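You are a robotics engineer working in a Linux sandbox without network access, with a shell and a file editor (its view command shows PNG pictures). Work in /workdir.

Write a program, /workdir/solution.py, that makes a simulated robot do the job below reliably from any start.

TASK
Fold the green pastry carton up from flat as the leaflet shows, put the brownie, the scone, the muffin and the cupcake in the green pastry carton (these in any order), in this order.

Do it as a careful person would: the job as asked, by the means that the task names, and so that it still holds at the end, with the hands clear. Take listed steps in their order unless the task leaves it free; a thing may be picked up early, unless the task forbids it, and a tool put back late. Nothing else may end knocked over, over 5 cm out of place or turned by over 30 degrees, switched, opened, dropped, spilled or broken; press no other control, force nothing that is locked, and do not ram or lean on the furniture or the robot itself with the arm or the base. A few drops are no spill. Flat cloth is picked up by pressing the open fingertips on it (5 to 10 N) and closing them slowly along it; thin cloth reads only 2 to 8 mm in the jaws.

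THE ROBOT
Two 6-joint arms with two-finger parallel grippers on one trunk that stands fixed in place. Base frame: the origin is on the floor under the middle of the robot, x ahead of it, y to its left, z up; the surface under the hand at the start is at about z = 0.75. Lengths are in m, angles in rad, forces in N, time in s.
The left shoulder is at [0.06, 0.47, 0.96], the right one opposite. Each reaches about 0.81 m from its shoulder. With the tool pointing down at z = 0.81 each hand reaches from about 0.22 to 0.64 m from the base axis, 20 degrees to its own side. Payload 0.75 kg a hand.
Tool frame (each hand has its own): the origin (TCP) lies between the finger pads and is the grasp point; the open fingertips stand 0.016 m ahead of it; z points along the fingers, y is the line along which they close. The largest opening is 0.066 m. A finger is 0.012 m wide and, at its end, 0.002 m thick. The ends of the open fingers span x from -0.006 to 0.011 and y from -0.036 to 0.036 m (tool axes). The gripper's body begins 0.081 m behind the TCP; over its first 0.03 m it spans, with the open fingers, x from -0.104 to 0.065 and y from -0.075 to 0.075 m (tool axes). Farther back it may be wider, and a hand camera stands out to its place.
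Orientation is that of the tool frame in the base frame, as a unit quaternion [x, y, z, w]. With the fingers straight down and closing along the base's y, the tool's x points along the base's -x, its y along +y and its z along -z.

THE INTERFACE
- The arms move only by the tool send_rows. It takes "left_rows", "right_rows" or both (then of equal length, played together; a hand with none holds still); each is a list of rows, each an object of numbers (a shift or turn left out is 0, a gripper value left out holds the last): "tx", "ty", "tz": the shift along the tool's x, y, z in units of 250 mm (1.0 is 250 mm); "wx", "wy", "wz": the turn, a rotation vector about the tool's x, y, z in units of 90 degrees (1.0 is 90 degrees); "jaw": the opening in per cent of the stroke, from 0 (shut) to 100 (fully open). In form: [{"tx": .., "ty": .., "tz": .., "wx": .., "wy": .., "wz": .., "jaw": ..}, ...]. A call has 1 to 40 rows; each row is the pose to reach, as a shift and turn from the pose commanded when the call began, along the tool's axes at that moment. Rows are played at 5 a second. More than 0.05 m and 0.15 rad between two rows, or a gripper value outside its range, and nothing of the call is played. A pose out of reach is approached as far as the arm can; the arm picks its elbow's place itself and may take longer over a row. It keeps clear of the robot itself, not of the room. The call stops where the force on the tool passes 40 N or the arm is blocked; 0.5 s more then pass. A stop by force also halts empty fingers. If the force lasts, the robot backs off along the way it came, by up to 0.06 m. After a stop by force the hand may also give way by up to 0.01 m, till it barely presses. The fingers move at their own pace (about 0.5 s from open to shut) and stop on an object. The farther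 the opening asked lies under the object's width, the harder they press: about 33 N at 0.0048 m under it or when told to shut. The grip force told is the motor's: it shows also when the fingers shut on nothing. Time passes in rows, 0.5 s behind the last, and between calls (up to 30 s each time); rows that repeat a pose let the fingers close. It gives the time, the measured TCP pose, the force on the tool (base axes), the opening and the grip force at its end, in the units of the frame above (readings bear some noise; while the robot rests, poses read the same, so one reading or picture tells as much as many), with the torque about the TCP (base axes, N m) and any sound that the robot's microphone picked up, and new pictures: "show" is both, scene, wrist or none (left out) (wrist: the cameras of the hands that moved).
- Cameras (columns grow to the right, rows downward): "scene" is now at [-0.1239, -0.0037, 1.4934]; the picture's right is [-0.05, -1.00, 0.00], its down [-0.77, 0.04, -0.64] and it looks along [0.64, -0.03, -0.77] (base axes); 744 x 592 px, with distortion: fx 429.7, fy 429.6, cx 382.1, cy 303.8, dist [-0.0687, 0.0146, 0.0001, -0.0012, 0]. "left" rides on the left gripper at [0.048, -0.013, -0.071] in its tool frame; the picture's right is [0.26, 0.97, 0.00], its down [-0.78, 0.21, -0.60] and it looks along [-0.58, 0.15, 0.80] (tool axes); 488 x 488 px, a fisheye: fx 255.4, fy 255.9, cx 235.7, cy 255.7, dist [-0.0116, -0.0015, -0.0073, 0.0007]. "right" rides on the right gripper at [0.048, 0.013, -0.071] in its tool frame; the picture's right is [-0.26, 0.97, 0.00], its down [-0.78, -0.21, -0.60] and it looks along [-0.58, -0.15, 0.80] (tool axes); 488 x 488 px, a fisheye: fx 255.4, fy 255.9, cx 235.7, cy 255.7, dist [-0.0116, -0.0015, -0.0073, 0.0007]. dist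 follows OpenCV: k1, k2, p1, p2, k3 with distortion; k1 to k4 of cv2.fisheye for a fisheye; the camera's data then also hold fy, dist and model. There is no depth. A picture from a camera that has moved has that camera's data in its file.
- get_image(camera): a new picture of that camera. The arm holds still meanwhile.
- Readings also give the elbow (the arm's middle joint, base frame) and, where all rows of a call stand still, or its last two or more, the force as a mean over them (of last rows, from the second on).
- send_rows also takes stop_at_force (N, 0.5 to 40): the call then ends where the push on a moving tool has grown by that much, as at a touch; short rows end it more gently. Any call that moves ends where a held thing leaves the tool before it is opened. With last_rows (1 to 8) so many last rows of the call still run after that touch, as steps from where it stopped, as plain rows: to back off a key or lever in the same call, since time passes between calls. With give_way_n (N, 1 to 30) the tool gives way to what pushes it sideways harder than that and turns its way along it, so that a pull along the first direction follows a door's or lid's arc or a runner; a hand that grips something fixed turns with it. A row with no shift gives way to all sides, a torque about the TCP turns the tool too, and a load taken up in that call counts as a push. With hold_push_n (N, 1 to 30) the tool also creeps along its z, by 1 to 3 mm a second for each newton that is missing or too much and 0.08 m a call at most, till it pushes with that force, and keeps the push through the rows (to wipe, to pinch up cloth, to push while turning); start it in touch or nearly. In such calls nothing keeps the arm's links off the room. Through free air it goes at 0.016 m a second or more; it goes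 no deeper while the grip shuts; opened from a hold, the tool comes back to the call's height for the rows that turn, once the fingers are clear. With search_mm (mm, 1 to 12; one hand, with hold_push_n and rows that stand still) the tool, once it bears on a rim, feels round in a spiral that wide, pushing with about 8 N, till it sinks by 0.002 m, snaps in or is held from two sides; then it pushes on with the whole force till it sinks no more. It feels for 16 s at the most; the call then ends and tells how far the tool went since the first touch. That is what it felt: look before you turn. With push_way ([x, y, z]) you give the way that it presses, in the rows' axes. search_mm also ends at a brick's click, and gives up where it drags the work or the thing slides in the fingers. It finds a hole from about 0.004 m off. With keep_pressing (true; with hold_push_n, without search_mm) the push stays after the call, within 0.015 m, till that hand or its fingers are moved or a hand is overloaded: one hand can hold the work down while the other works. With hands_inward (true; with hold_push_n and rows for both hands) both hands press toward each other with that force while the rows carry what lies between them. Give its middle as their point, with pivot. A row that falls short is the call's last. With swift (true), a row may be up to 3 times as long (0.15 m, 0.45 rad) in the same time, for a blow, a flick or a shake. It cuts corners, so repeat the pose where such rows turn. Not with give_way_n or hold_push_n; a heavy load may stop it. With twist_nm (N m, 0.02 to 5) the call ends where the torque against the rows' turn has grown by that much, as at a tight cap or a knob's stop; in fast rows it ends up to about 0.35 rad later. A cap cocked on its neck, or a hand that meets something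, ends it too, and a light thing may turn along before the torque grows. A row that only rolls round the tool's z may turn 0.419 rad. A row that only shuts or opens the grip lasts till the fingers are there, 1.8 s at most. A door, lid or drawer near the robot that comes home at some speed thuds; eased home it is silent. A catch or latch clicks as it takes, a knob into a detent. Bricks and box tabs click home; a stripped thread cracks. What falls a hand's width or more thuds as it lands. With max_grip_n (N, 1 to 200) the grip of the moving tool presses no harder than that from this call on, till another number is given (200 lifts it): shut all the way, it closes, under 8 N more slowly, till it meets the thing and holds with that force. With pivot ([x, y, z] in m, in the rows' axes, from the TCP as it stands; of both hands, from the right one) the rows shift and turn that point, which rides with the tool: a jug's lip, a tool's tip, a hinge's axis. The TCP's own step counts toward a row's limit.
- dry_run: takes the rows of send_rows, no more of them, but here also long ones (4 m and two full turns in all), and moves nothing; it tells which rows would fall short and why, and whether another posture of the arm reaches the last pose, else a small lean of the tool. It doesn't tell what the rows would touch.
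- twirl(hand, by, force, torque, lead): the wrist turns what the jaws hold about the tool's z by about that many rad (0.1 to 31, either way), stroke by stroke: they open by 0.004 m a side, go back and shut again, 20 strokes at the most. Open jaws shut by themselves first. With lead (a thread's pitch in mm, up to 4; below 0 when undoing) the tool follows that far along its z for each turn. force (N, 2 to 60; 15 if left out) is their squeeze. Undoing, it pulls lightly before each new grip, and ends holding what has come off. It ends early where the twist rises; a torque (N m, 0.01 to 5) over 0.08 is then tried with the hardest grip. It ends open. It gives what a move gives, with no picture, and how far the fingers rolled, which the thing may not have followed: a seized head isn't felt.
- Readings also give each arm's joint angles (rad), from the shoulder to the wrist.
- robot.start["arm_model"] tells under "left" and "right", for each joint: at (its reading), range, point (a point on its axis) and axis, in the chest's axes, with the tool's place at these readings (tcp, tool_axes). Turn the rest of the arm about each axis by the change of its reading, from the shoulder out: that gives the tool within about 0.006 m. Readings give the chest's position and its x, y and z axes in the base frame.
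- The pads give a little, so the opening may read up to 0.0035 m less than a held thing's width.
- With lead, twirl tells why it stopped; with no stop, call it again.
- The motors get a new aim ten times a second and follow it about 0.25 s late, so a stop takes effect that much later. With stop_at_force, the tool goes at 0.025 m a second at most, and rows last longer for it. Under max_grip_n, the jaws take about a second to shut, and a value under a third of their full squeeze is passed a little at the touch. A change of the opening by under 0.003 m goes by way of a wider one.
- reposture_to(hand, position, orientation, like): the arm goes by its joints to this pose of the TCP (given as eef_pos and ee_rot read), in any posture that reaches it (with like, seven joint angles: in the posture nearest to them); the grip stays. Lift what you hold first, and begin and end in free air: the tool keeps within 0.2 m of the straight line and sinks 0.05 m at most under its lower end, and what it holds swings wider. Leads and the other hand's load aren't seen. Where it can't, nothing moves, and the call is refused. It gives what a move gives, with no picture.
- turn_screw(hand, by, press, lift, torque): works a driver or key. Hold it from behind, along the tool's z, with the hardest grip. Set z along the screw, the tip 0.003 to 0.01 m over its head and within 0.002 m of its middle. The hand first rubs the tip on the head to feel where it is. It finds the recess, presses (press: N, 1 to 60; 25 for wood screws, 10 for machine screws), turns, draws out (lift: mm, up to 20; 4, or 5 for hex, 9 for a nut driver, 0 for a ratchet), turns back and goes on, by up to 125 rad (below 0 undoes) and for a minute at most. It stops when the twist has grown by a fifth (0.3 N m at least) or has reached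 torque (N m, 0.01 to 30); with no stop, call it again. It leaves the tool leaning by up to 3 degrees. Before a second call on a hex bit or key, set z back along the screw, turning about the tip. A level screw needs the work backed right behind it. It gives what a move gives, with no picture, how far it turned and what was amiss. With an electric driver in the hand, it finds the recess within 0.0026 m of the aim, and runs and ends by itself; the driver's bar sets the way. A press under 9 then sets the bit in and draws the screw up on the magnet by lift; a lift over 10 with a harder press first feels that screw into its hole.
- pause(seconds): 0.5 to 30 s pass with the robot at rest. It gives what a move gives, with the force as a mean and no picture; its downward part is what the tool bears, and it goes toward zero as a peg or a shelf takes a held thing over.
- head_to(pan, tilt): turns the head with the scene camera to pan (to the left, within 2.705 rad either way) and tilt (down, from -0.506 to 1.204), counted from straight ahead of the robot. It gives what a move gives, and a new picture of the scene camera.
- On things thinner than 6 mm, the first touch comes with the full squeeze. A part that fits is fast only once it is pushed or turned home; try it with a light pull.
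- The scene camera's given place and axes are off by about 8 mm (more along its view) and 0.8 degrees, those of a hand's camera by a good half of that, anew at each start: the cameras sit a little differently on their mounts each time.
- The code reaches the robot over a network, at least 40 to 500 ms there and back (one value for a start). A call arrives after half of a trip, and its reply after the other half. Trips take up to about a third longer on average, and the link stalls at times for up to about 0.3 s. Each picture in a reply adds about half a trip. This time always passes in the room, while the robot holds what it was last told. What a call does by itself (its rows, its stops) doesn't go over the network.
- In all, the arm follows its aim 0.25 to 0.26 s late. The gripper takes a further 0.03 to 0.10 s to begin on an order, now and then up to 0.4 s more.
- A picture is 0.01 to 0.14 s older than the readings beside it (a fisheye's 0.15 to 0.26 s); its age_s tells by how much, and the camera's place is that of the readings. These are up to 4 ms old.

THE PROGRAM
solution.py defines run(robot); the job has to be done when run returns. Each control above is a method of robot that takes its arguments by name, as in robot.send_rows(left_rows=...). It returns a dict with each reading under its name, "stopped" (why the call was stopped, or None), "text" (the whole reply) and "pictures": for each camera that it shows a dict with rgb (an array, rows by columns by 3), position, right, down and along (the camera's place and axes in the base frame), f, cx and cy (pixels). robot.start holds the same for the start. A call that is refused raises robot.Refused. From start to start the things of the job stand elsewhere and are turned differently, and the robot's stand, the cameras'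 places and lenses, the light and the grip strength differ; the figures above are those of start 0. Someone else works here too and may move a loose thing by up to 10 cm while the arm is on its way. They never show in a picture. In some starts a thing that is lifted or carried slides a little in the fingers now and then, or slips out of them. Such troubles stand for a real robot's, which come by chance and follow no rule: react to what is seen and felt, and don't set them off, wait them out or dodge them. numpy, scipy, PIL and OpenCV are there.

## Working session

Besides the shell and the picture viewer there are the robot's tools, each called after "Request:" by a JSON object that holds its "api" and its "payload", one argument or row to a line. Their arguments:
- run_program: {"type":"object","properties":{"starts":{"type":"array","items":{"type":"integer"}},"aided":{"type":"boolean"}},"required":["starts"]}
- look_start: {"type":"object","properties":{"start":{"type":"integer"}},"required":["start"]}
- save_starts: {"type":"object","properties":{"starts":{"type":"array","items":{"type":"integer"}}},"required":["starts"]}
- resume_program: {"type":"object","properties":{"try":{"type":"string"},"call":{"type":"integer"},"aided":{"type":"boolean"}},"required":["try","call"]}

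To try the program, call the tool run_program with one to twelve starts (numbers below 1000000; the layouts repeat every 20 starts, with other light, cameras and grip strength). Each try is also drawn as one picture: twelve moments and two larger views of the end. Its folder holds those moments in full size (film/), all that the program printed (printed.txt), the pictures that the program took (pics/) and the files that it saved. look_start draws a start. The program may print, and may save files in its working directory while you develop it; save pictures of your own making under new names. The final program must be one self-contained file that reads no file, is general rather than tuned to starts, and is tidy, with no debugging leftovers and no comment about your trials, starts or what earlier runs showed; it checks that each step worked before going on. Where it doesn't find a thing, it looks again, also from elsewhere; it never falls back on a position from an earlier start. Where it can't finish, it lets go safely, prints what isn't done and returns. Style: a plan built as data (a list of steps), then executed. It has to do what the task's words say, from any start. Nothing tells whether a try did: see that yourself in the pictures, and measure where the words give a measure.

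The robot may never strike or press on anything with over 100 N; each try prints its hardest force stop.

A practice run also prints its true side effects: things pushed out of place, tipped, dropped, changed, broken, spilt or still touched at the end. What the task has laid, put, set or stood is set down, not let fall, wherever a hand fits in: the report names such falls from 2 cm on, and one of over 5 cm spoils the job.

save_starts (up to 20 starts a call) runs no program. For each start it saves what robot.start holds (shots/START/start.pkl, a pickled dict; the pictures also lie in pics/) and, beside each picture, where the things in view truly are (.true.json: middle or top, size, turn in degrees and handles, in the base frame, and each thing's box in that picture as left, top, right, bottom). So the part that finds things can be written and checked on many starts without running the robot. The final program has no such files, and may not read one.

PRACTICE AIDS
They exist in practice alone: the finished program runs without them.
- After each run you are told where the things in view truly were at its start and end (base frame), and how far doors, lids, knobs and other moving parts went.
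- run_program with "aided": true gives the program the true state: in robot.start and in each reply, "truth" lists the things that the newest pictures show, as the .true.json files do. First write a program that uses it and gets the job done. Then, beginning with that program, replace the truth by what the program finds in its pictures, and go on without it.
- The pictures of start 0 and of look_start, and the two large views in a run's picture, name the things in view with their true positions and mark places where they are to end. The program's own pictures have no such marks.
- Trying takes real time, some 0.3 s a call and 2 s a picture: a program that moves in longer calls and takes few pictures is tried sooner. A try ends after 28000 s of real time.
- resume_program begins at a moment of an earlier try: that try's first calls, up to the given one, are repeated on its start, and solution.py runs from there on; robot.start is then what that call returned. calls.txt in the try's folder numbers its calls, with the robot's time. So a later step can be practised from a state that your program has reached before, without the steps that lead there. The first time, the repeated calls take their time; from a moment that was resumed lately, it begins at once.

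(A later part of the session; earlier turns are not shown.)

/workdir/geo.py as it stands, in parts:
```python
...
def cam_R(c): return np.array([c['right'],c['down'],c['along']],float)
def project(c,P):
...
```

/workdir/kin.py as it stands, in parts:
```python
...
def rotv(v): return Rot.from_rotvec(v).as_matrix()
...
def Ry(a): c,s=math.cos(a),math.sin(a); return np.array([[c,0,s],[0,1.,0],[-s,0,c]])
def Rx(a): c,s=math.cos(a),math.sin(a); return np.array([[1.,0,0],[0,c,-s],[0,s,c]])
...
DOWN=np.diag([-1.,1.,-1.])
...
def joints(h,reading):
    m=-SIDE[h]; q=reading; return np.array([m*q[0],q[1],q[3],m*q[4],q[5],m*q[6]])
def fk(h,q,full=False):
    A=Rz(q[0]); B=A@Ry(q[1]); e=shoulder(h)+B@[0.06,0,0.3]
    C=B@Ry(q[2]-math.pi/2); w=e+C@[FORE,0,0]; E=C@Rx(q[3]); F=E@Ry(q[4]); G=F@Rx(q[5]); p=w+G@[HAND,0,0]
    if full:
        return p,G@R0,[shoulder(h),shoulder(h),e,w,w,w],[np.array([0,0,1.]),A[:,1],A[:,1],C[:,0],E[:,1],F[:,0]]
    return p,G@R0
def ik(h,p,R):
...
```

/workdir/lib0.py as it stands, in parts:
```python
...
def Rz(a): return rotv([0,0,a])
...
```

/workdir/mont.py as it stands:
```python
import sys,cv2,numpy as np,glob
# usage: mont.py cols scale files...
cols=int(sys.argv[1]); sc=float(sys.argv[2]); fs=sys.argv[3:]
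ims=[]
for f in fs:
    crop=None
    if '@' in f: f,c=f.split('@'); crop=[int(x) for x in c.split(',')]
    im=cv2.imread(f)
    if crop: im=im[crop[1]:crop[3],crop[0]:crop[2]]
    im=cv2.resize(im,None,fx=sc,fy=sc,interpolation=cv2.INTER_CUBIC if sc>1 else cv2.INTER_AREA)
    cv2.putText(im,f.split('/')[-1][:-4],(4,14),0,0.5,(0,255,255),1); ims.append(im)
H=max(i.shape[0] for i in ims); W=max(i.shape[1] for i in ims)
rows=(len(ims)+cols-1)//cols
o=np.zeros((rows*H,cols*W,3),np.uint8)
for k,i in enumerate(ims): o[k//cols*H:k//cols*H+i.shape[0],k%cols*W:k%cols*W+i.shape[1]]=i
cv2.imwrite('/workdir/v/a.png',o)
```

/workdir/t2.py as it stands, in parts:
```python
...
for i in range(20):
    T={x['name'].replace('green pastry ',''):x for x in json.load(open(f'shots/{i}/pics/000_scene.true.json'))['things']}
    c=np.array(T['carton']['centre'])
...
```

View /workdir/v/a.png

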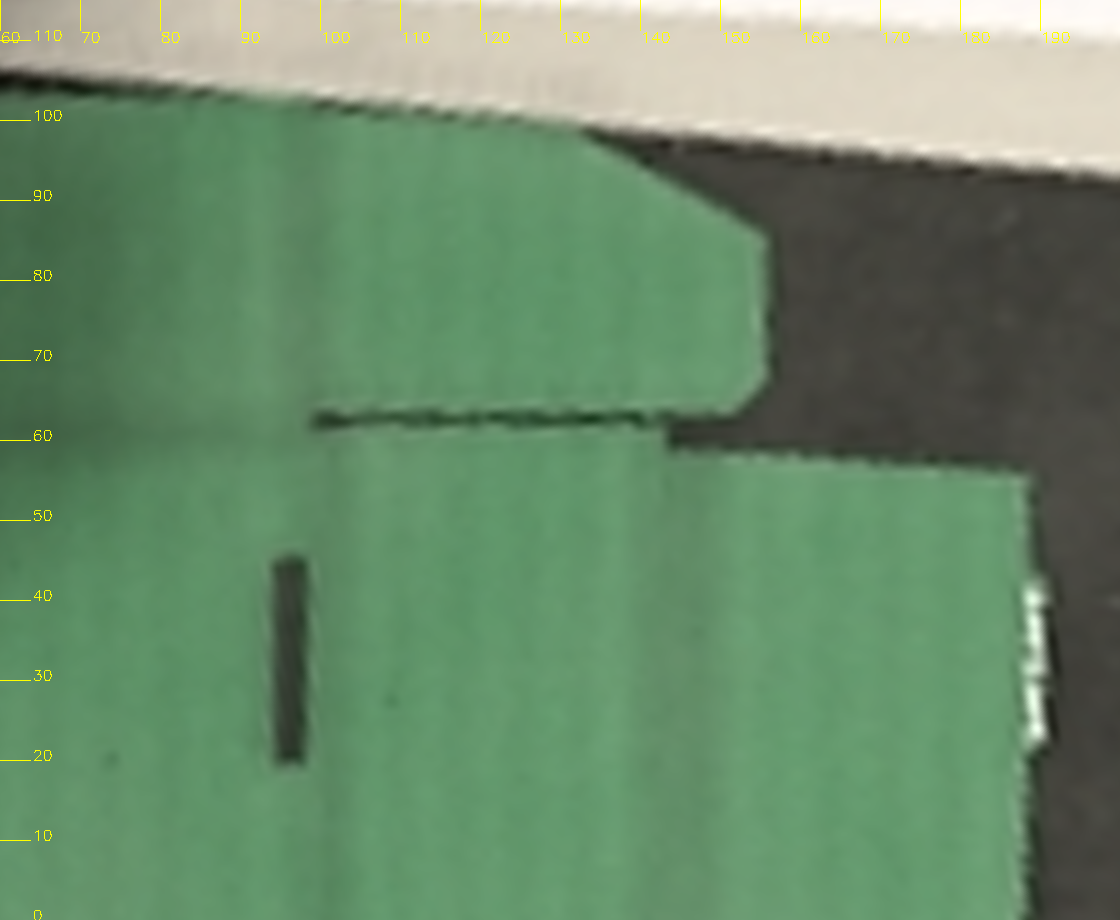

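```bash
cd /workdir; cat > vis0.py <<'EOF'
QUARTER=np.array([(103.2,0),(103.2,98.5),(102,98.6),(99,132),(85.5,155.5),(68,155.5),(63.2,151.5),(63.2,143),(59,143),(56,188.3),(0,188.3)])*1e-3
SLOT=np.array([(19.5,94.1),(19.5,98.2),(45.2,98.2),(45.2,94.1),(19.5,94.1)])*1e-3
def blank_edges(step=0.004):
    P,Tn=[],[]
    for su in (1,-1):
        for sv in (1,-1):
            for poly in (QUARTER,SLOT):
                q=poly*[su,sv]
                for a,b in zip(q[:-1],q[1:]):
                    L=np.linalg.norm(b-a)
                    if L<0.0035: continue
                    t=(b-a)/L; n=np.array([t[1],-t[0]])*su*sv
                    k=max(1,int((L-0.002)/(step if poly is QUARTER else step/2)))
                    for s in (np.arange(k)+0.5)/k:
                        x=a+t*(0.001+(L-0.002)*s)
                        if poly is QUARTER and abs(x[1])>0.188 and 0.019<abs(x[0])<0.045: continue
                        P.append([x[0],x[1],0]); Tn.append([n[0],n[1],0])
    return np.array(P),np.array(Tn)
def greenness(rgb):
    f=cv2.GaussianBlur(rgb.astype(np.float32),(0,0),0.7)
    return f[...,1]-0.5*(f[...,0]+f[...,2]),f.mean(2)
def sample(img,uv):
    return cv2.remap(img,uv[...,0].astype(np.float32),uv[...,1].astype(np.float32),cv2.INTER_LINEAR,borderMode=cv2.BORDER_CONSTANT,borderValue=0)
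def with_pose(c,p,R):
    d=dict(c); d['position']=p; d['right'],d['down'],d['along']=R[:,0],R[:,1],R[:,2]; return d
def find_edges(c,G,P,N,reach):
    uv=project(c,P); tv=project(c,P+0.001*np.cross([0,0,1.],N))-uv; nv=project(c,P+0.001*N)-uv
    n=np.stack([tv[:,1],-tv[:,0]],1); n/=np.linalg.norm(n,axis=1)[:,None]+1e-9; n*=np.sign((n*nv).sum(1))[:,None]
    s=np.arange(-reach-2,reach+2.01,0.5)
    prof=sample(G,uv[:,None]+n[:,None]*s[None,:,None])
    d=prof[:,:-4]-prof[:,4:]; sc=s[2:-2]
    j=np.clip(np.argmax(d*(1-0.3*np.abs(sc)/(reach+1)),1),1,len(sc)-2); i=np.arange(len(P))
    a,b,e=d[i,j-1],d[i,j],d[i,j+1]; off=sc[j]+0.5*np.clip(0.5*(a-e)/np.minimum(a-2*b+e,-1e-6),-1,1)
    H,W=G.shape
    ok=(b>6)&(np.abs(off)<reach)&(uv[:,0]>4)&(uv[:,0]<W-5)&(uv[:,1]>4)&(uv[:,1]<H-5)
    if c['model']=='fisheye': ok&=np.hypot(uv[:,0]-c['cx'],uv[:,1]-c['cy'])<0.98*c['f']*1.08
    return uv+n*off[:,None],n,ok
def fit_camera(c,P,N,reaches=(24,16,10,6,4,3,2),prior=(0.02,0.06)):
    G,_=greenness(c['rgb']); p0=np.array(c['position'],float); Rc=cam_R(c).T; x=np.zeros(6)
    cam=lambda x: with_pose(c,p0+x[:3],rotv(x[3:])@Rc)
    Wp=np.diag([1/prior[0]]*3+[1/prior[1]]*3)
    for reach in reaches:
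        q,n,ok=find_edges(cam(x),G,P,N,reach); q,n,Q=q[ok],n[ok],P[ok]
        res=lambda x: ((project(cam(x),Q)-q)*n).sum(1)
        for it in range(4):
            r=res(x); J=np.stack([(res(x+e*1e-5)-r)/1e-5 for e in np.eye(6)],1)
            sg=max(0.4,reach/5); w=1/(1+(r/sg)**2)/sg**2/4
            H=J.T@(J*w[:,None])+Wp@Wp; x=x-np.linalg.solve(H,J.T@(w*r)+Wp@Wp@x)
    r=res(x)
    return cam(x),dict(n=int((np.abs(r)<1).sum()),rms=float(np.sqrt(np.mean(r[np.abs(r)<1]**2))),cov=np.linalg.inv(H),q=q,r=r,Q=Q)
def to_frame(c,o,psi):
    R=Rz(-psi); return with_pose(c,R@(np.array(c['position'])-o),R@cam_R(c).T)
EOF
cat > t4.py <<'EOF'
for f in ('geo','kin','vis0'): exec(open(f+'.py').read())
import pickle
np.set_printoptions(suppress=True,linewidth=200)
T,am,log=pickle.load(open('runs/004_start12/log.pkl','rb'))
o=np.array(T['carton']['centre']); o[2]=0.7515; psi=5.4*D
P,N=blank_edges(); ims=[]; out=[]
for h,r in log[:22]:
    c=to_frame(r['pictures'][h],o,psi); f,info=fit_camera(c,P,N,reaches=(40,30,24,16,10,6,4,3,2))
    Rm=Rot.from_quat(r[h+'_ee_rot']).as_matrix(); Rt=Rz(-psi)@Rm
    dp=f['position']-c['position']; dw=Rot.from_matrix(cam_R(f).T@cam_R(c)).as_rotvec()
    print(h,info['n'],round(info['rms'],2),'dp',np.round(dp*1e3,1),'dw',np.round(dw/D,2),'tool',np.round(Rt.T@dp*1e3,1),np.round(Rt.T@dw/D,2),'sd',np.round(np.sqrt(np.diag(info['cov']))[:3]*1e3,2))
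    im=c['rgb'][...,::-1].copy()
    for u in project(f,P): cv2.circle(im,(int(round(u[0])),int(round(u[1]))),1,(0,0,255),-1)
    ims.append(im); out.append((h,r[h+'_joint angles'],f['position'],cam_R(f).T,info,r))
pickle.dump(out,open('fit12.pkl','wb'))
cv2.imwrite('v/a.png',np.vstack([np.hstack(ims[2:5]),np.hstack(ims[6:9])]))
EOF
python3 t4.py
```

```text
left 287 0.22 dp [ 6.3  4.9 -0.4] dw [ 0.11  0.25 -0.57] tool [-6.2  4.9  0.3] [-0.11  0.25  0.57] sd [1.22 0.7  0.19]
left 223 0.22 dp [ 6.3  4.9 -0.6] dw [ 0.16  0.1  -0.51] tool [-6.3  4.9  0.6] [-0.16  0.11  0.51] sd [0.67 0.44 0.14]
left 179 0.36 dp [ 7.1  5.6 -1. ] dw [ 0.14  0.18 -0.56] tool [-7.1  5.6  1. ] [-0.15  0.19  0.56] sd [0.53 0.2  0.19]
left 123 0.31 dp [ 6.1  4.8 -0.5] dw [ 0.11  0.15 -0.38] tool [-6.   4.9  0.5] [-0.11  0.15  0.38] sd [0.72 0.28 0.18]
left 198 0.2 dp [ 6.7  5.3 -2.4] dw [-0.2   0.35 -0.48] tool [-7.1  5.3 -0. ] [0.02 0.35 0.51] sd [0.73 0.41 0.13]
left 191 0.26 dp [5.8 5.7 0.8] dw [ 0.49  0.11 -0.39] tool [-5.7  5.7  1.2] [-0.33  0.11  0.53] sd [0.38 0.33 0.19]
left 231 0.23 dp [ 5.3 -5.8 -0.4] dw [ 0.25  0.02 -0.34] tool [-5.7  5.4  0.4] [0.02 0.25 0.34] sd [0.58 0.32 0.14]
left 281 0.23 dp [ 5.9 -5.1 -3.7] dw [ 0.27  0.47 -0.46] tool [-6.2  5.9  0.7] [0.18 0.26 0.64] sd [0.48 0.3  0.1 ]
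left 219 0.28 dp [ 6.2  4.4 -3.3] dw [ 0.16 -0.31 -0.24] tool [-6.1  5.5  0.5] [-0.16 -0.15  0.36] sd [0.47 0.35 0.19]
left 222 0.24 dp [-0.8  8.  -0.8] dw [-0.01  0.22 -0.4 ] tool [-6.5  4.7  0.8] [-0.19  0.12  0.4 ] sd [0.67 0.36 0.16]
left 212 0.2 dp [ 6.   4.9 -0.9] dw [ 0.12  0.12 -0.51] tool [-6.   4.9  0.8] [-0.12  0.12  0.51] sd [0.63 0.42 0.13]
right 307 0.34 dp [-6.2 11.2 -0.1] dw [ 2.23 -0.85 -2.25] tool [ 6.5 11.   0.1] [-2.25 -0.77  2.27] sd [1.7  0.95 0.9 ]
right 229 0.32 dp [-6.1  9.2 -1.5] dw [ 2.55 -0.87 -2.36] tool [6.4 9.1 1.4] [-2.61 -0.72  2.34] sd [1.09 0.53 0.64]
right 120 0.29 dp [-6.7  9.3 -2.2] dw [ 2.49 -1.23 -2.47] tool [7.  9.1 2.1] [-2.54 -1.13  2.47] sd [1.38 1.8  1.54]
right 250 0.35 dp [-7.3 10.2 -1.3] dw [ 2.71 -0.8  -2.36] tool [ 7.7 10.   1.2] [-2.72 -0.71  2.38] sd [0.55 0.49 0.51]
right 189 0.34 dp [-7.2 10.2 -0.1] dw [ 1.62 -0.85 -3.07] tool [7.1 9.9 2.6] [-2.61 -0.74  2.33] sd [0.89 0.82 1.21]
right 238 0.28 dp [-7.5 10.2 -1.9] dw [ 3.53 -0.32 -1.43] tool [ 7.9 10.  -1.1] [-2.83 -0.17  2.56] sd [0.42 0.52 0.72]
right 263 0.29 dp [-7.5  0.8 -3.3] dw [ 2.39 -0.23 -2.41] tool [-0.6  7.5  3.3] [ 0.13 -2.38  2.42] sd [0.69 0.38 0.76]
right 258 0.3 dp [-7.5 -1.3 -3.2] dw [ 2.3  -0.95 -1.8 ] tool [0.1 7.4 3.5] [-0.05 -2.32  2.02] sd [0.79 0.46 0.79]
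right 277 0.33 dp [-5.1  9.7  2.4] dw [ 1.81 -0.34 -3.39] tool [5.4 9.3 3.2] [-1.8  -2.11  2.69] sd [0.55 0.43 0.87]
right 169 0.27 dp [-1.  11.8  1.3] dw [ 2.34 -1.15 -2.44] tool [10.9  4.7 -0.5] [-2.24  1.43  2.39] sd [1.56 1.14 1.1 ]
right 260 0.31 dp [-6.7 10.1 -0.9] dw [ 2.53 -0.88 -2.46] tool [7.1 9.7 1.5] [-2.55 -0.94  2.42] sd [1.15 0.51 0.69]
```

View /workdir/v/a.png

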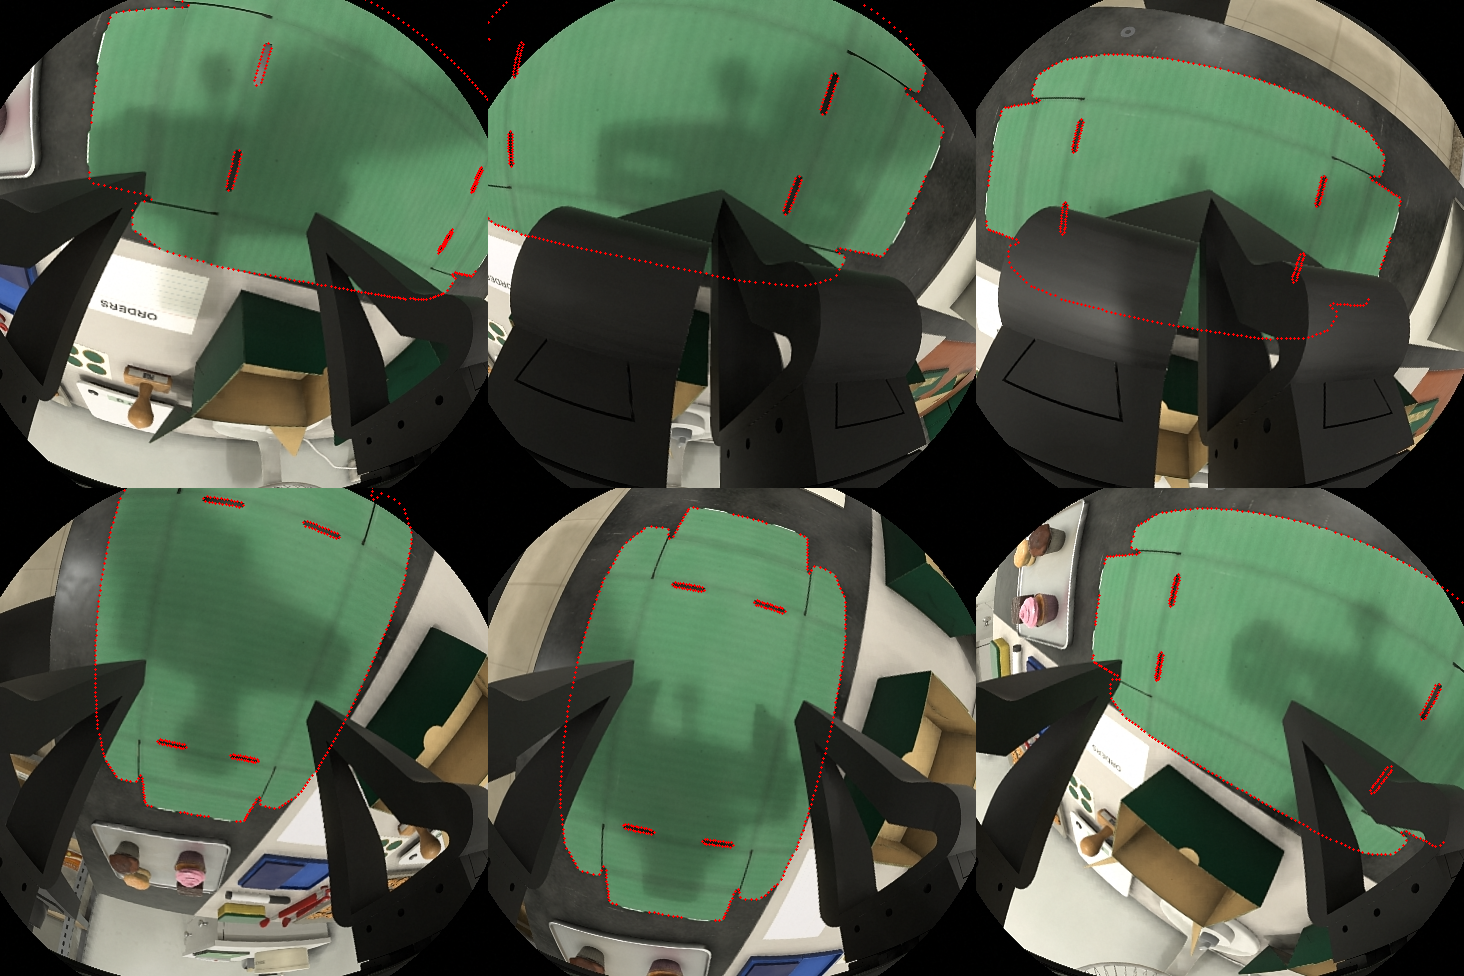

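```bash
cd /workdir; cat > t5.py <<'EOF'
for f in ('geo','kin','vis0'): exec(open(f+'.py').read())
import pickle,json
from scipy.optimize import least_squares
np.set_printoptions(suppress=True,linewidth=200)
P,N=blank_edges()
for i in range(20):
    s=pickle.load(open(f'shots/{i}/start.pkl','rb'))
    T={x['name'].replace('green pastry ',''):x for x in json.load(open(f'shots/{i}/pics/000_scene.true.json'))['things']}
    o=np.array(T['carton']['centre']); o[2]=0.7515; psi=(T['carton']['yaw']+90)*D
    line=f'{i:2d} '
    for h in ('left','right'):
        c=to_frame(s['pictures'][h],o,psi); f,info=fit_camera(c,P,N,reaches=(40,30,24,16,10,6,4,3,2))
        Rt=Rz(-psi)@Rot.from_quat(s[h+'_ee_rot']).as_matrix()
        dp=f['position']-c['position']; dw=Rot.from_matrix(cam_R(f).T@cam_R(c)).as_rotvec()
        line+=f"{h} {info['n']} {np.round(Rt.T@dp*1e3,1)} {np.round(Rt.T@dw/D,1)}   " if info['n']>120 else ''
    print(line)
out=pickle.load(open('fit12.pkl','rb'))
for hand in ('left','right'):
  data=[x for x in out if x[0]==hand]
  o=np.array([0.384,0.145,0.7515]); psi=5.4*D
  for use in ([],[0,1,2,3,4,5]):
    def res(x):
        r=[]
        for h,qr,p,R,info,rep in data:
            q=joints(h,qr); dq=np.zeros(6); dq[use]=x[6:6+len(use)]
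            pt,Rt=fk(h,q+dq); pm,Rm=fk(h,q); c=rep['pictures'][h]
            cp=np.array([0.0484,-0.013*SIDE[h],-0.071])+x[:3]; cR=rotv(x[3:6])@Rm.T@cam_R(c).T
            cam=to_frame(with_pose(c,pt+Rt@cp,Rt@cR),o+[x[-3],x[-2],0],psi+x[-1])
            e=np.r_[cam['position']-p,Rot.from_matrix(cam_R(cam).T@R.T).as_rotvec()]
            r.append(e*np.r_[[1e3]*3,[1/D/0.3]*3])
        return np.r_[np.concatenate(r),x[-3:]*[2000,2000,100],x[6:-3]*10]
    s=least_squares(res,np.zeros(9+len(use)))
    print(hand,'cam',np.round(s.x[:3]*1e3,1),np.round(s.x[3:6]/D,2),'dq',np.round(s.x[6:-3]/D,2),np.round(s.x[-3:]*[1e3,1e3,1/D],1),'rms',np.round(np.sqrt((s.fun[:66].reshape(-1,6)**2).mean(0)),2))
EOF
python3 t5.py
```

```text
 0 left 312 [ 4.5 -3.7 -2.7] [ 2.  -3.   2.7]   
 1 left 302 [-1.4  0.5 -3.9] [ 0.3 -0.1  1.7]   
 2 left 326 [  1.4   7.4 -12.1] [ 1.   3.2 -2.7]   right 205 [8.1 6.8 1.5] [-1.  -0.8 -1.1]   
 3 left 332 [-4.5  6.7 -2.3] [ 1.8  2.7 -0.7]   right 132 [ -7.   -7.4 -10.5] [-0.2  3.1 -1.6]   
 4 left 308 [-2.1  3.7  1. ] [ 1.9 -0.6  0.4]   
 5 left 321 [5.9 0.5 5.2] [-1.4 -3.8  6.2]   
 6 left 321 [ 9.2 -1.  -1.9] [ 3.3 -1.3 -0.2]   right 211 [-3.4 -2.7  0.5] [-1.2  0.6 -3.7]   
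 7 left 304 [-4.1  6.1 11. ] [-2.7 -2.1  5.2]   right 155 [ 9.4  5.6 -9.1] [-0.7  2.2  0.3]   
 8 left 286 [ 4.3  5.7 -4.5] [2.1 0.9 0. ]   right 127 [ 14.5   8.5 -11.1] [ 0.2 -1.1  0.3]   
 9 left 282 [-0.8 -3.2  5.7] [-1.  -2.1  0.7]   
10 left 263 [-2.3  2.6 -1.8] [ 1.2  2.7 -2.9]   
11 left 300 [ 0.4 -0.2  1.3] [ 0.2 -0.3 -2.5]   
12 left 297 [-4.7  6.3  1.1] [-0.1  0.   1. ]   right 170 [11.  10.5  2.5] [-2.1 -1.7  2.8]   
13 left 330 [-2.7 -1.5  7.9] [-0.8 -1.4  1.6]   right 151 [  6.   -6.5 -12.1] [ 0.7  1.7 -4.2]   
14 left 289 [ -0.9   2.3 -10.2] [ 2.2  2.8 -1.3]   right 154 [4.1 6.4 7.3] [ 0.7 -5.3 -1.8]   
15 left 289 [-3.3  1.3 -0.9] [ 1.9 -0.2  0.8]   
16 left 324 [ 0.  -0.3  0.7] [-1.3  0.4 -2.1]   right 239 [ 4.9  6.2 -2.1] [ 0.2 -0.8 -3.1]   
17 left 314 [-0.7  1.   4.1] [ 1.4 -1.2 -1.5]   right 149 [1.3 7.1 0.6] [-1.6 -1.   1.5]   
18 left 273 [-4.6 -6.5  9.6] [-4.2 -5.3 -0.5]   
19 left 253 [ 7.2 -2.7 -3.6] [-1.7 -2.9 -0.4]   right 253 [7.2 6.9 7.9] [-1.6 -1.5 -1.7]   
left cam [-6.2  5.7  0.4] [-0.12  0.17  0.76] dq [] [ 0.2 -0.4 -0.3] rms [0.37 0.54 0.32 0.22 0.34 0.32]
left cam [-6.3  5.3 -0.5] [-0.07  0.06  0.74] dq [ 0.06 -0.01  0.23 -0.07 -0.07 -0.  ] [-0.   0.  -0.2] rms [0.28 0.36 0.32 0.22 0.27 0.24]
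right cam [4.4 5.9 1.1] [-1.98 -0.91  1.7 ] dq [] [ 1.1 -1.8  0.7] rms [1.35 1.1  1.51 3.41 3.21 1.53]
right cam [3.9 4.4 3.7] [-0.53 -0.12  2.27] dq [ 0.38 -0.74  0.78  0.66 -2.16  0.  ] [0.2 0.3 0.4] rms [0.44 0.59 0.46 0.4  0.42 0.33]
numpy/_core/fromnumeric.py:3860: RuntimeWarning: Mean of empty slice.
  return _methods._mean(a, axis=axis, dtype=dtype,
numpy/_core/_methods.py:144: RuntimeWarning: invalid value encountered in scalar divide
  ret = ret.dtype.type(ret / rcount)
```

```bash
cd /workdir
cat > lib1.py <<'EOF'
import json, time, pickle
np.set_printoptions(suppress=True,linewidth=200)
class Rig:
    def __init__(s,robot):
        s.robot=robot; s.last=robot.start; s.cmd={}
        for h in ('left','right'): s.cmd[h]=s.pose(h)
    def pose(s,h):
        return np.array(s.last[h+'_eef_pos'],float),Rot.from_quat(s.last[h+'_ee_rot']).as_matrix()
    def q(s,h): return joints(h,s.last[h+'_joint angles'])
    def row(s,h,p,R,jaw=None):
        q=ik(h,p,R)
        assert q is not None and q[2]>0.3 and q[4]<2.18 and q[1]<1.2 and abs(q[5])<3.03 and abs(q[3])<3.03,(h,p,q)
        p0,R0=s.cmd[h]; t=R0.T@(p-p0)/0.25; w=Rot.from_matrix(R0.T@R).as_rotvec()/(math.pi/2)
        r=dict(tx=t[0],ty=t[1],tz=t[2],wx=w[0],wy=w[1],wz=w[2])
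        if jaw is not None: r['jaw']=jaw
        return {k:float(v) for k,v in r.items()}
    def line(s,a,b,step=0.04,turn=0.13,n=None):
        w=Rot.from_matrix(a[1].T@b[1]).as_rotvec()
        n=n or max(1,int(math.ceil(max(np.linalg.norm(b[0]-a[0])/step,np.linalg.norm(w)/turn))))
        return [(a[0]+(b[0]-a[0])*k/n,a[1]@rotv(w*k/n)) for k in range(1,n+1)]
    def play(s,paths,jaw={},**kw):
        n=max(len(p) for p in paths.values())
        paths={h:p+[p[-1]]*(n-len(p)) for h,p in paths.items()}
        for i in range(0,n,40):
            k=dict(kw)
            if i+40<n: k.pop('show',None)
            rows={h+'_rows':[s.row(h,q[0],q[1],q[2] if len(q)>2 else jaw.get(h)) for q in p[i:i+40]] for h,p in paths.items()}
            s.last=s.robot.send_rows(**rows,**k)
            extra=[l for l in s.last['text'].split('\n') if not l.startswith(('left','right','time_s','chest','head','truth','stopped'))]
            if extra: print('  TEXT',[e[:300] for e in extra])
            if s.last['stopped']:
                print('STOP',s.last['stopped'])
                for h in paths: s.cmd[h]=s.pose(h)
                break
            for h,p in paths.items(): s.cmd[h]=p[i:i+40][-1][:2]
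        return s.last
    def go(s,h,p,R=None,jaw=None,step=0.04,turn=0.13,hold=0,**kw):
        R=s.cmd[h][1] if R is None else R
        path=s.line(s.cmd[h],(np.array(p,float),R),step,turn)
        return s.play({h:path+[path[-1]]*hold},{h:jaw},**kw)
    def say(s,h,tag=''):
        p,R=s.pose(h); pc,Rc=s.cmd[h]
        print(f"{tag} t={s.last['time_s']:.1f} {h} pos {np.round(p,4)} err mm {np.round((p-pc)*1e3,1)} rot deg {np.round(Rot.from_matrix(R@Rc.T).as_rotvec()/D,1)} F {s.last[h+'_contact_force']} w {s.last[h+'_width']} g {s.last[h+'_gripper_force']}")
def things(r):
    t=r.get('truth') or []
    return {x['name'].replace('green pastry ',''):x for x in t}
EOF
cat > e1.py <<'EOF'
def run(robot):
    g=Rig(robot); log=[]; rng=np.random.default_rng(0)
    g.go('right',[0.33,-0.3,1.05],DOWN)
    base={'left':ik('left',np.array([0.38,0.2,0.88]),DOWN),'right':ik('right',np.array([0.36,-0.1,0.9]),Rz(50*D)@Ry(-30*D)@DOWN)}
    g.play({h:g.line(g.cmd[h],fk(h,base[h])) for h in base})
    q={h:base[h].copy() for h in base}
    for k in range(70):
        amp=[0.04,0.02,0.01,0.004][k%4]; n=[2,5,1,3,8][k%5]
        paths={}; 
        for h in q:
            t=q[h]+np.clip((base[h]-q[h])*0.2,-amp/2,amp/2)+rng.uniform(-amp,amp,6)*[.6,.6,.6,1,1,1]
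            paths[h]=[fk(h,q[h]+(t-q[h])*(i+1)/n) for i in range(n)]; q[h]=t
        if k%7==6: paths={h:[paths[h][-1]]*4 for h in q}
        g.play(paths)
        log.append({h:(q[h].copy(),g.q(h),g.last[h+'_contact_force'],g.last[h+'_moment'],g.pose(h),n) for h in q})
    pickle.dump(log,open('log.pkl','wb'))
    g.go('left',[0.33,0.35,1.08],DOWN)
    robot.head_to(pan=0,tilt=0.75)
    R=Rx(90*D)@DOWN; V=Ry(0.75)
    g.go('right',[0.3,-0.15,1.05],Rx(40*D)@DOWN)
    for roll,jaw in ((0,100),(0,0),(-90,100)):
        g.go('right',[0.14,0.02,1.22],V@R@Rz(roll*D),jaw=jaw,hold=4,show='both'); g.say('right')
EOF
cat geo.py kin.py lib1.py e1.py > solution.py
```

```text
(no output)
```

Request:
{"api": "run_program", "payload": {
  "starts": [12]
}}

```text
start 12: the program ran to its end; ended at 145 s after 78 calls; force stops 0; side effects: none; picture: runs/005_start12/film.png
truly, at the start (base frame, m): green pastry carton middle [0.384, 0.145, 0.751], turned -85.0 degrees; brownie middle [0.436, -0.225, 0.767], turned -79.0 degrees; green pastry carton inside top [0.388, 0.146, 0.752], turned -85.0 degrees; scone middle [0.347, -0.241, 0.77], turned -69.0 degrees; muffin middle [0.331, -0.153, 0.776], turned -64.0 degrees; cupcake middle [0.419, -0.136, 0.78], turned -74.0 degrees; green pastry carton front wall middle [0.303, 0.138, 0.751], turned to 0.0 degrees (shut 90.0, open 0.0); steel platter middle [0.383, -0.189, 0.755], turned -79.0 degrees; green pastry carton right front ear middle [0.316, 0.014, 0.751], turned to 0.0 degrees (shut 90.0, open 0.0); green pastry carton right outer wall middle [0.396, 0.024, 0.751], turned to 0.0 degrees (shut 90.0, open 0.0); green pastry carton right wall top middle [0.398, 0.001, 0.751], turned to 0.0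 degrees (shut 90.0, open 0.0); green pastry carton back wall middle [0.466, 0.153, 0.751], turned to -0.0 degrees (shut 90.0, open 0.0); green pastry carton right inner wall middle [0.4, -0.022, 0.751], turned to 0.0 degrees (shut 90.0, open 0.0); green pastry carton right back ear middle [0.476, 0.029, 0.751], turned to 0.0 degrees (shut 90.0, open 0.0); green pastry carton left front ear middle [0.292, 0.262, 0.751], turned to 0.0 degrees (shut 90.0, open 0.0); green pastry carton left outer wall middle [0.373, 0.267, 0.751], turned to 0.0 degrees (shut 90.0, open 0.0)
truly, at the end (base frame, m): green pastry carton middle [0.384, 0.145, 0.751], turned -85.0 degrees; brownie middle [0.436, -0.225, 0.767], turned -79.0 degrees; green pastry carton inside top [0.388, 0.146, 0.752], turned -85.0 degrees; scone middle [0.347, -0.241, 0.77], turned -69.0 degrees; muffin middle [0.331, -0.153, 0.776], turned -64.0 degrees; cupcake middle [0.419, -0.136, 0.78], turned -74.0 degrees; green pastry carton left inner wall middle [0.369, 0.313, 0.751], turned to 0.0 degrees (shut 90.0, open 0.0); green pastry carton left wall top middle [0.371, 0.29, 0.751], turned to 0.0 degrees (shut 90.0, open 0.0); green pastry carton left outer wall middle [0.373, 0.267, 0.751], turned to 0.0 degrees (shut 90.0, open 0.0); green pastry carton left front ear middle [0.292, 0.262, 0.751], turned to 0.0 degrees (shut 90.0, open 0.0); green pastry carton left back ear middle [0.453, 0.277, 0.751], turned to 0.0 degrees (shut 90.0, open 0.0); pastry carton leaflet middle [0.359, 0.636, 0.883], turned -90.0 degrees; green pastry carton front wall middle [0.303, 0.138, 0.751], turned to 0.0 degrees (shut 90.0, open 0.0); open cake box middle [0.574, 0.41, 0.784], turned -87.0 degrees; green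 pastry carton back wall middle [0.466, 0.153, 0.751], turned to -0.0 degrees (shut 90.0, open 0.0); open cake box middle [0.578, 0.155, 0.784], turned -94.0 degrees
truly, parts that move: green pastry carton front wall turns from 90 (shut) to 0 (open) degrees: 0 at the start, 0 to 0 on the way, 0 at the end; green pastry carton right front ear turns from 90 (shut) to 0 (open) degrees: 0 at the start, 0 to 0 on the way, 0 at the end; green pastry carton right outer wall turns from 90 (shut) to 0 (open) degrees: 0 at the start, 0 to 0 on the way, 0 at the end; green pastry carton right wall top turns from 90 (shut) to 0 (open) degrees: 0 at the start, 0 to 0 on the way, 0 at the end; green pastry carton back wall turns from 90 (shut) to 0 (open) degrees: -0 at the start, -0 to -0 on the way, -0 at the end; green pastry carton right inner wall turns from 90 (shut) to 0 (open) degrees: 0 at the start, 0 to 0 on the way, 0 at the end; green pastry carton right back ear turns from 90 (shut) to 0 (open) degrees: 0 at the start, 0 to 0 on the way, 0 at the end; green pastry carton left front ear turns from 90 (shut) to 0 (open) degrees: 0 at the start, 0 to 0 on the way, 0 at the end
 t=137.1 right pos [0.1396 0.0188 1.2145] err mm [-0.4 -1.2 -5.5] rot deg [-0.4 -0.5 -0. ] F [0.2, -7.9, -2.1] w 0.066 g 0.0
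 t=139.9 right pos [0.1387 0.0194 1.2137] err mm [-1.3 -0.6 -6.3] rot deg [-0.8 -0.9 -0.1] F [-1.7, -5.7, -3.1] w 0.0 g 16.1
 t=144.8 right pos [0.1386 0.0197 1.2148] err mm [-1.4 -0.3 -5.2] rot deg [-0.5 -1.  -0.1] F [-1.4, -4.4, -3.9] w 0.0657 g 0.0
```

```bash
cd /workdir; R=runs/005_start12; cat > t6.py <<'EOF'
for f in ('geo','kin'): exec(open(f+'.py').read())
import pickle
np.set_printoptions(suppress=True,linewidth=200)
log=pickle.load(open('runs/005_start12/log.pkl','rb'))
import importlib.util; print(importlib.util.find_spec('matplotlib'))
W=np.full((800,1500,3),255,np.uint8)
for a,h in enumerate(('left','right')):
    qc=np.array([l[h][0] for l in log]); qm=np.array([l[h][1] for l in log]); n=np.array([l[h][5] for l in log])
    e=(qm-qc)[1:]; d=qc[1:]-qm[:-1]
    for j in range(6):
        x0,y0=j*250+125,a*400+200
        cv2.line(W,(x0-120,y0),(x0+120,y0),(0,0,0)); cv2.line(W,(x0,y0-190),(x0,y0+190),(0,0,0))
        for t in range(-2,3): cv2.line(W,(x0-4,y0+t*80),(x0+4,y0+t*80),(0,0,0))
        for k in range(len(e)): cv2.circle(W,(int(x0+d[k,j]*2500),int(y0-e[k,j]*8000)),3,(0,0,255) if n[k+1]>2 else (255,0,0),-1)
    # stiffness: J^T F vs err
    tau=[]
    for l in log:
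        p,R,pts,ax=fk(h,l[h][1],True); tau.append([np.cross(z,p-o)@l[h][2]+z@l[h][3] for o,z in zip(pts,ax)])
    tau=np.array(tau); E=qm-qc
    for j in range(6):
        A=np.c_[E[:,j],np.ones(len(E))]; s=np.linalg.lstsq(A,tau[:,j],rcond=None)[0]; print(h,j,np.round(s,2),np.round(np.std(A@s-tau[:,j]),2),np.round(np.std(tau[:,j]),2))
cv2.imwrite('v/b.png',W)
EOF
python3 t6.py; python3 mont.py 3 1.3 $(ls $R/pics/*scene.png | tail -3 | sed 's/$/@200,120,600,480/')
```

```text
None
left 0 [44.2  -0.05] 0.23 0.32
left 1 [72.15  0.01] 0.75 0.93
left 2 [239.98  -0.73] 1.22 1.8
left 3 [13.05  0.08] 0.18 0.18
left 4 [148.68   0.1 ] 0.92 1.05
left 5 [13.03 -0.05] 0.07 0.1
right 0 [56.72  0.08] 0.37 0.43
right 1 [102.24  -0.37] 0.71 0.98
right 2 [234.87   0.92] 0.95 1.59
right 3 [9.62 0.08] 0.12 0.13
right 4 [54.28 -0.35] 0.75 0.78
right 5 [ 3.06 -0.02] 0.08 0.08
```

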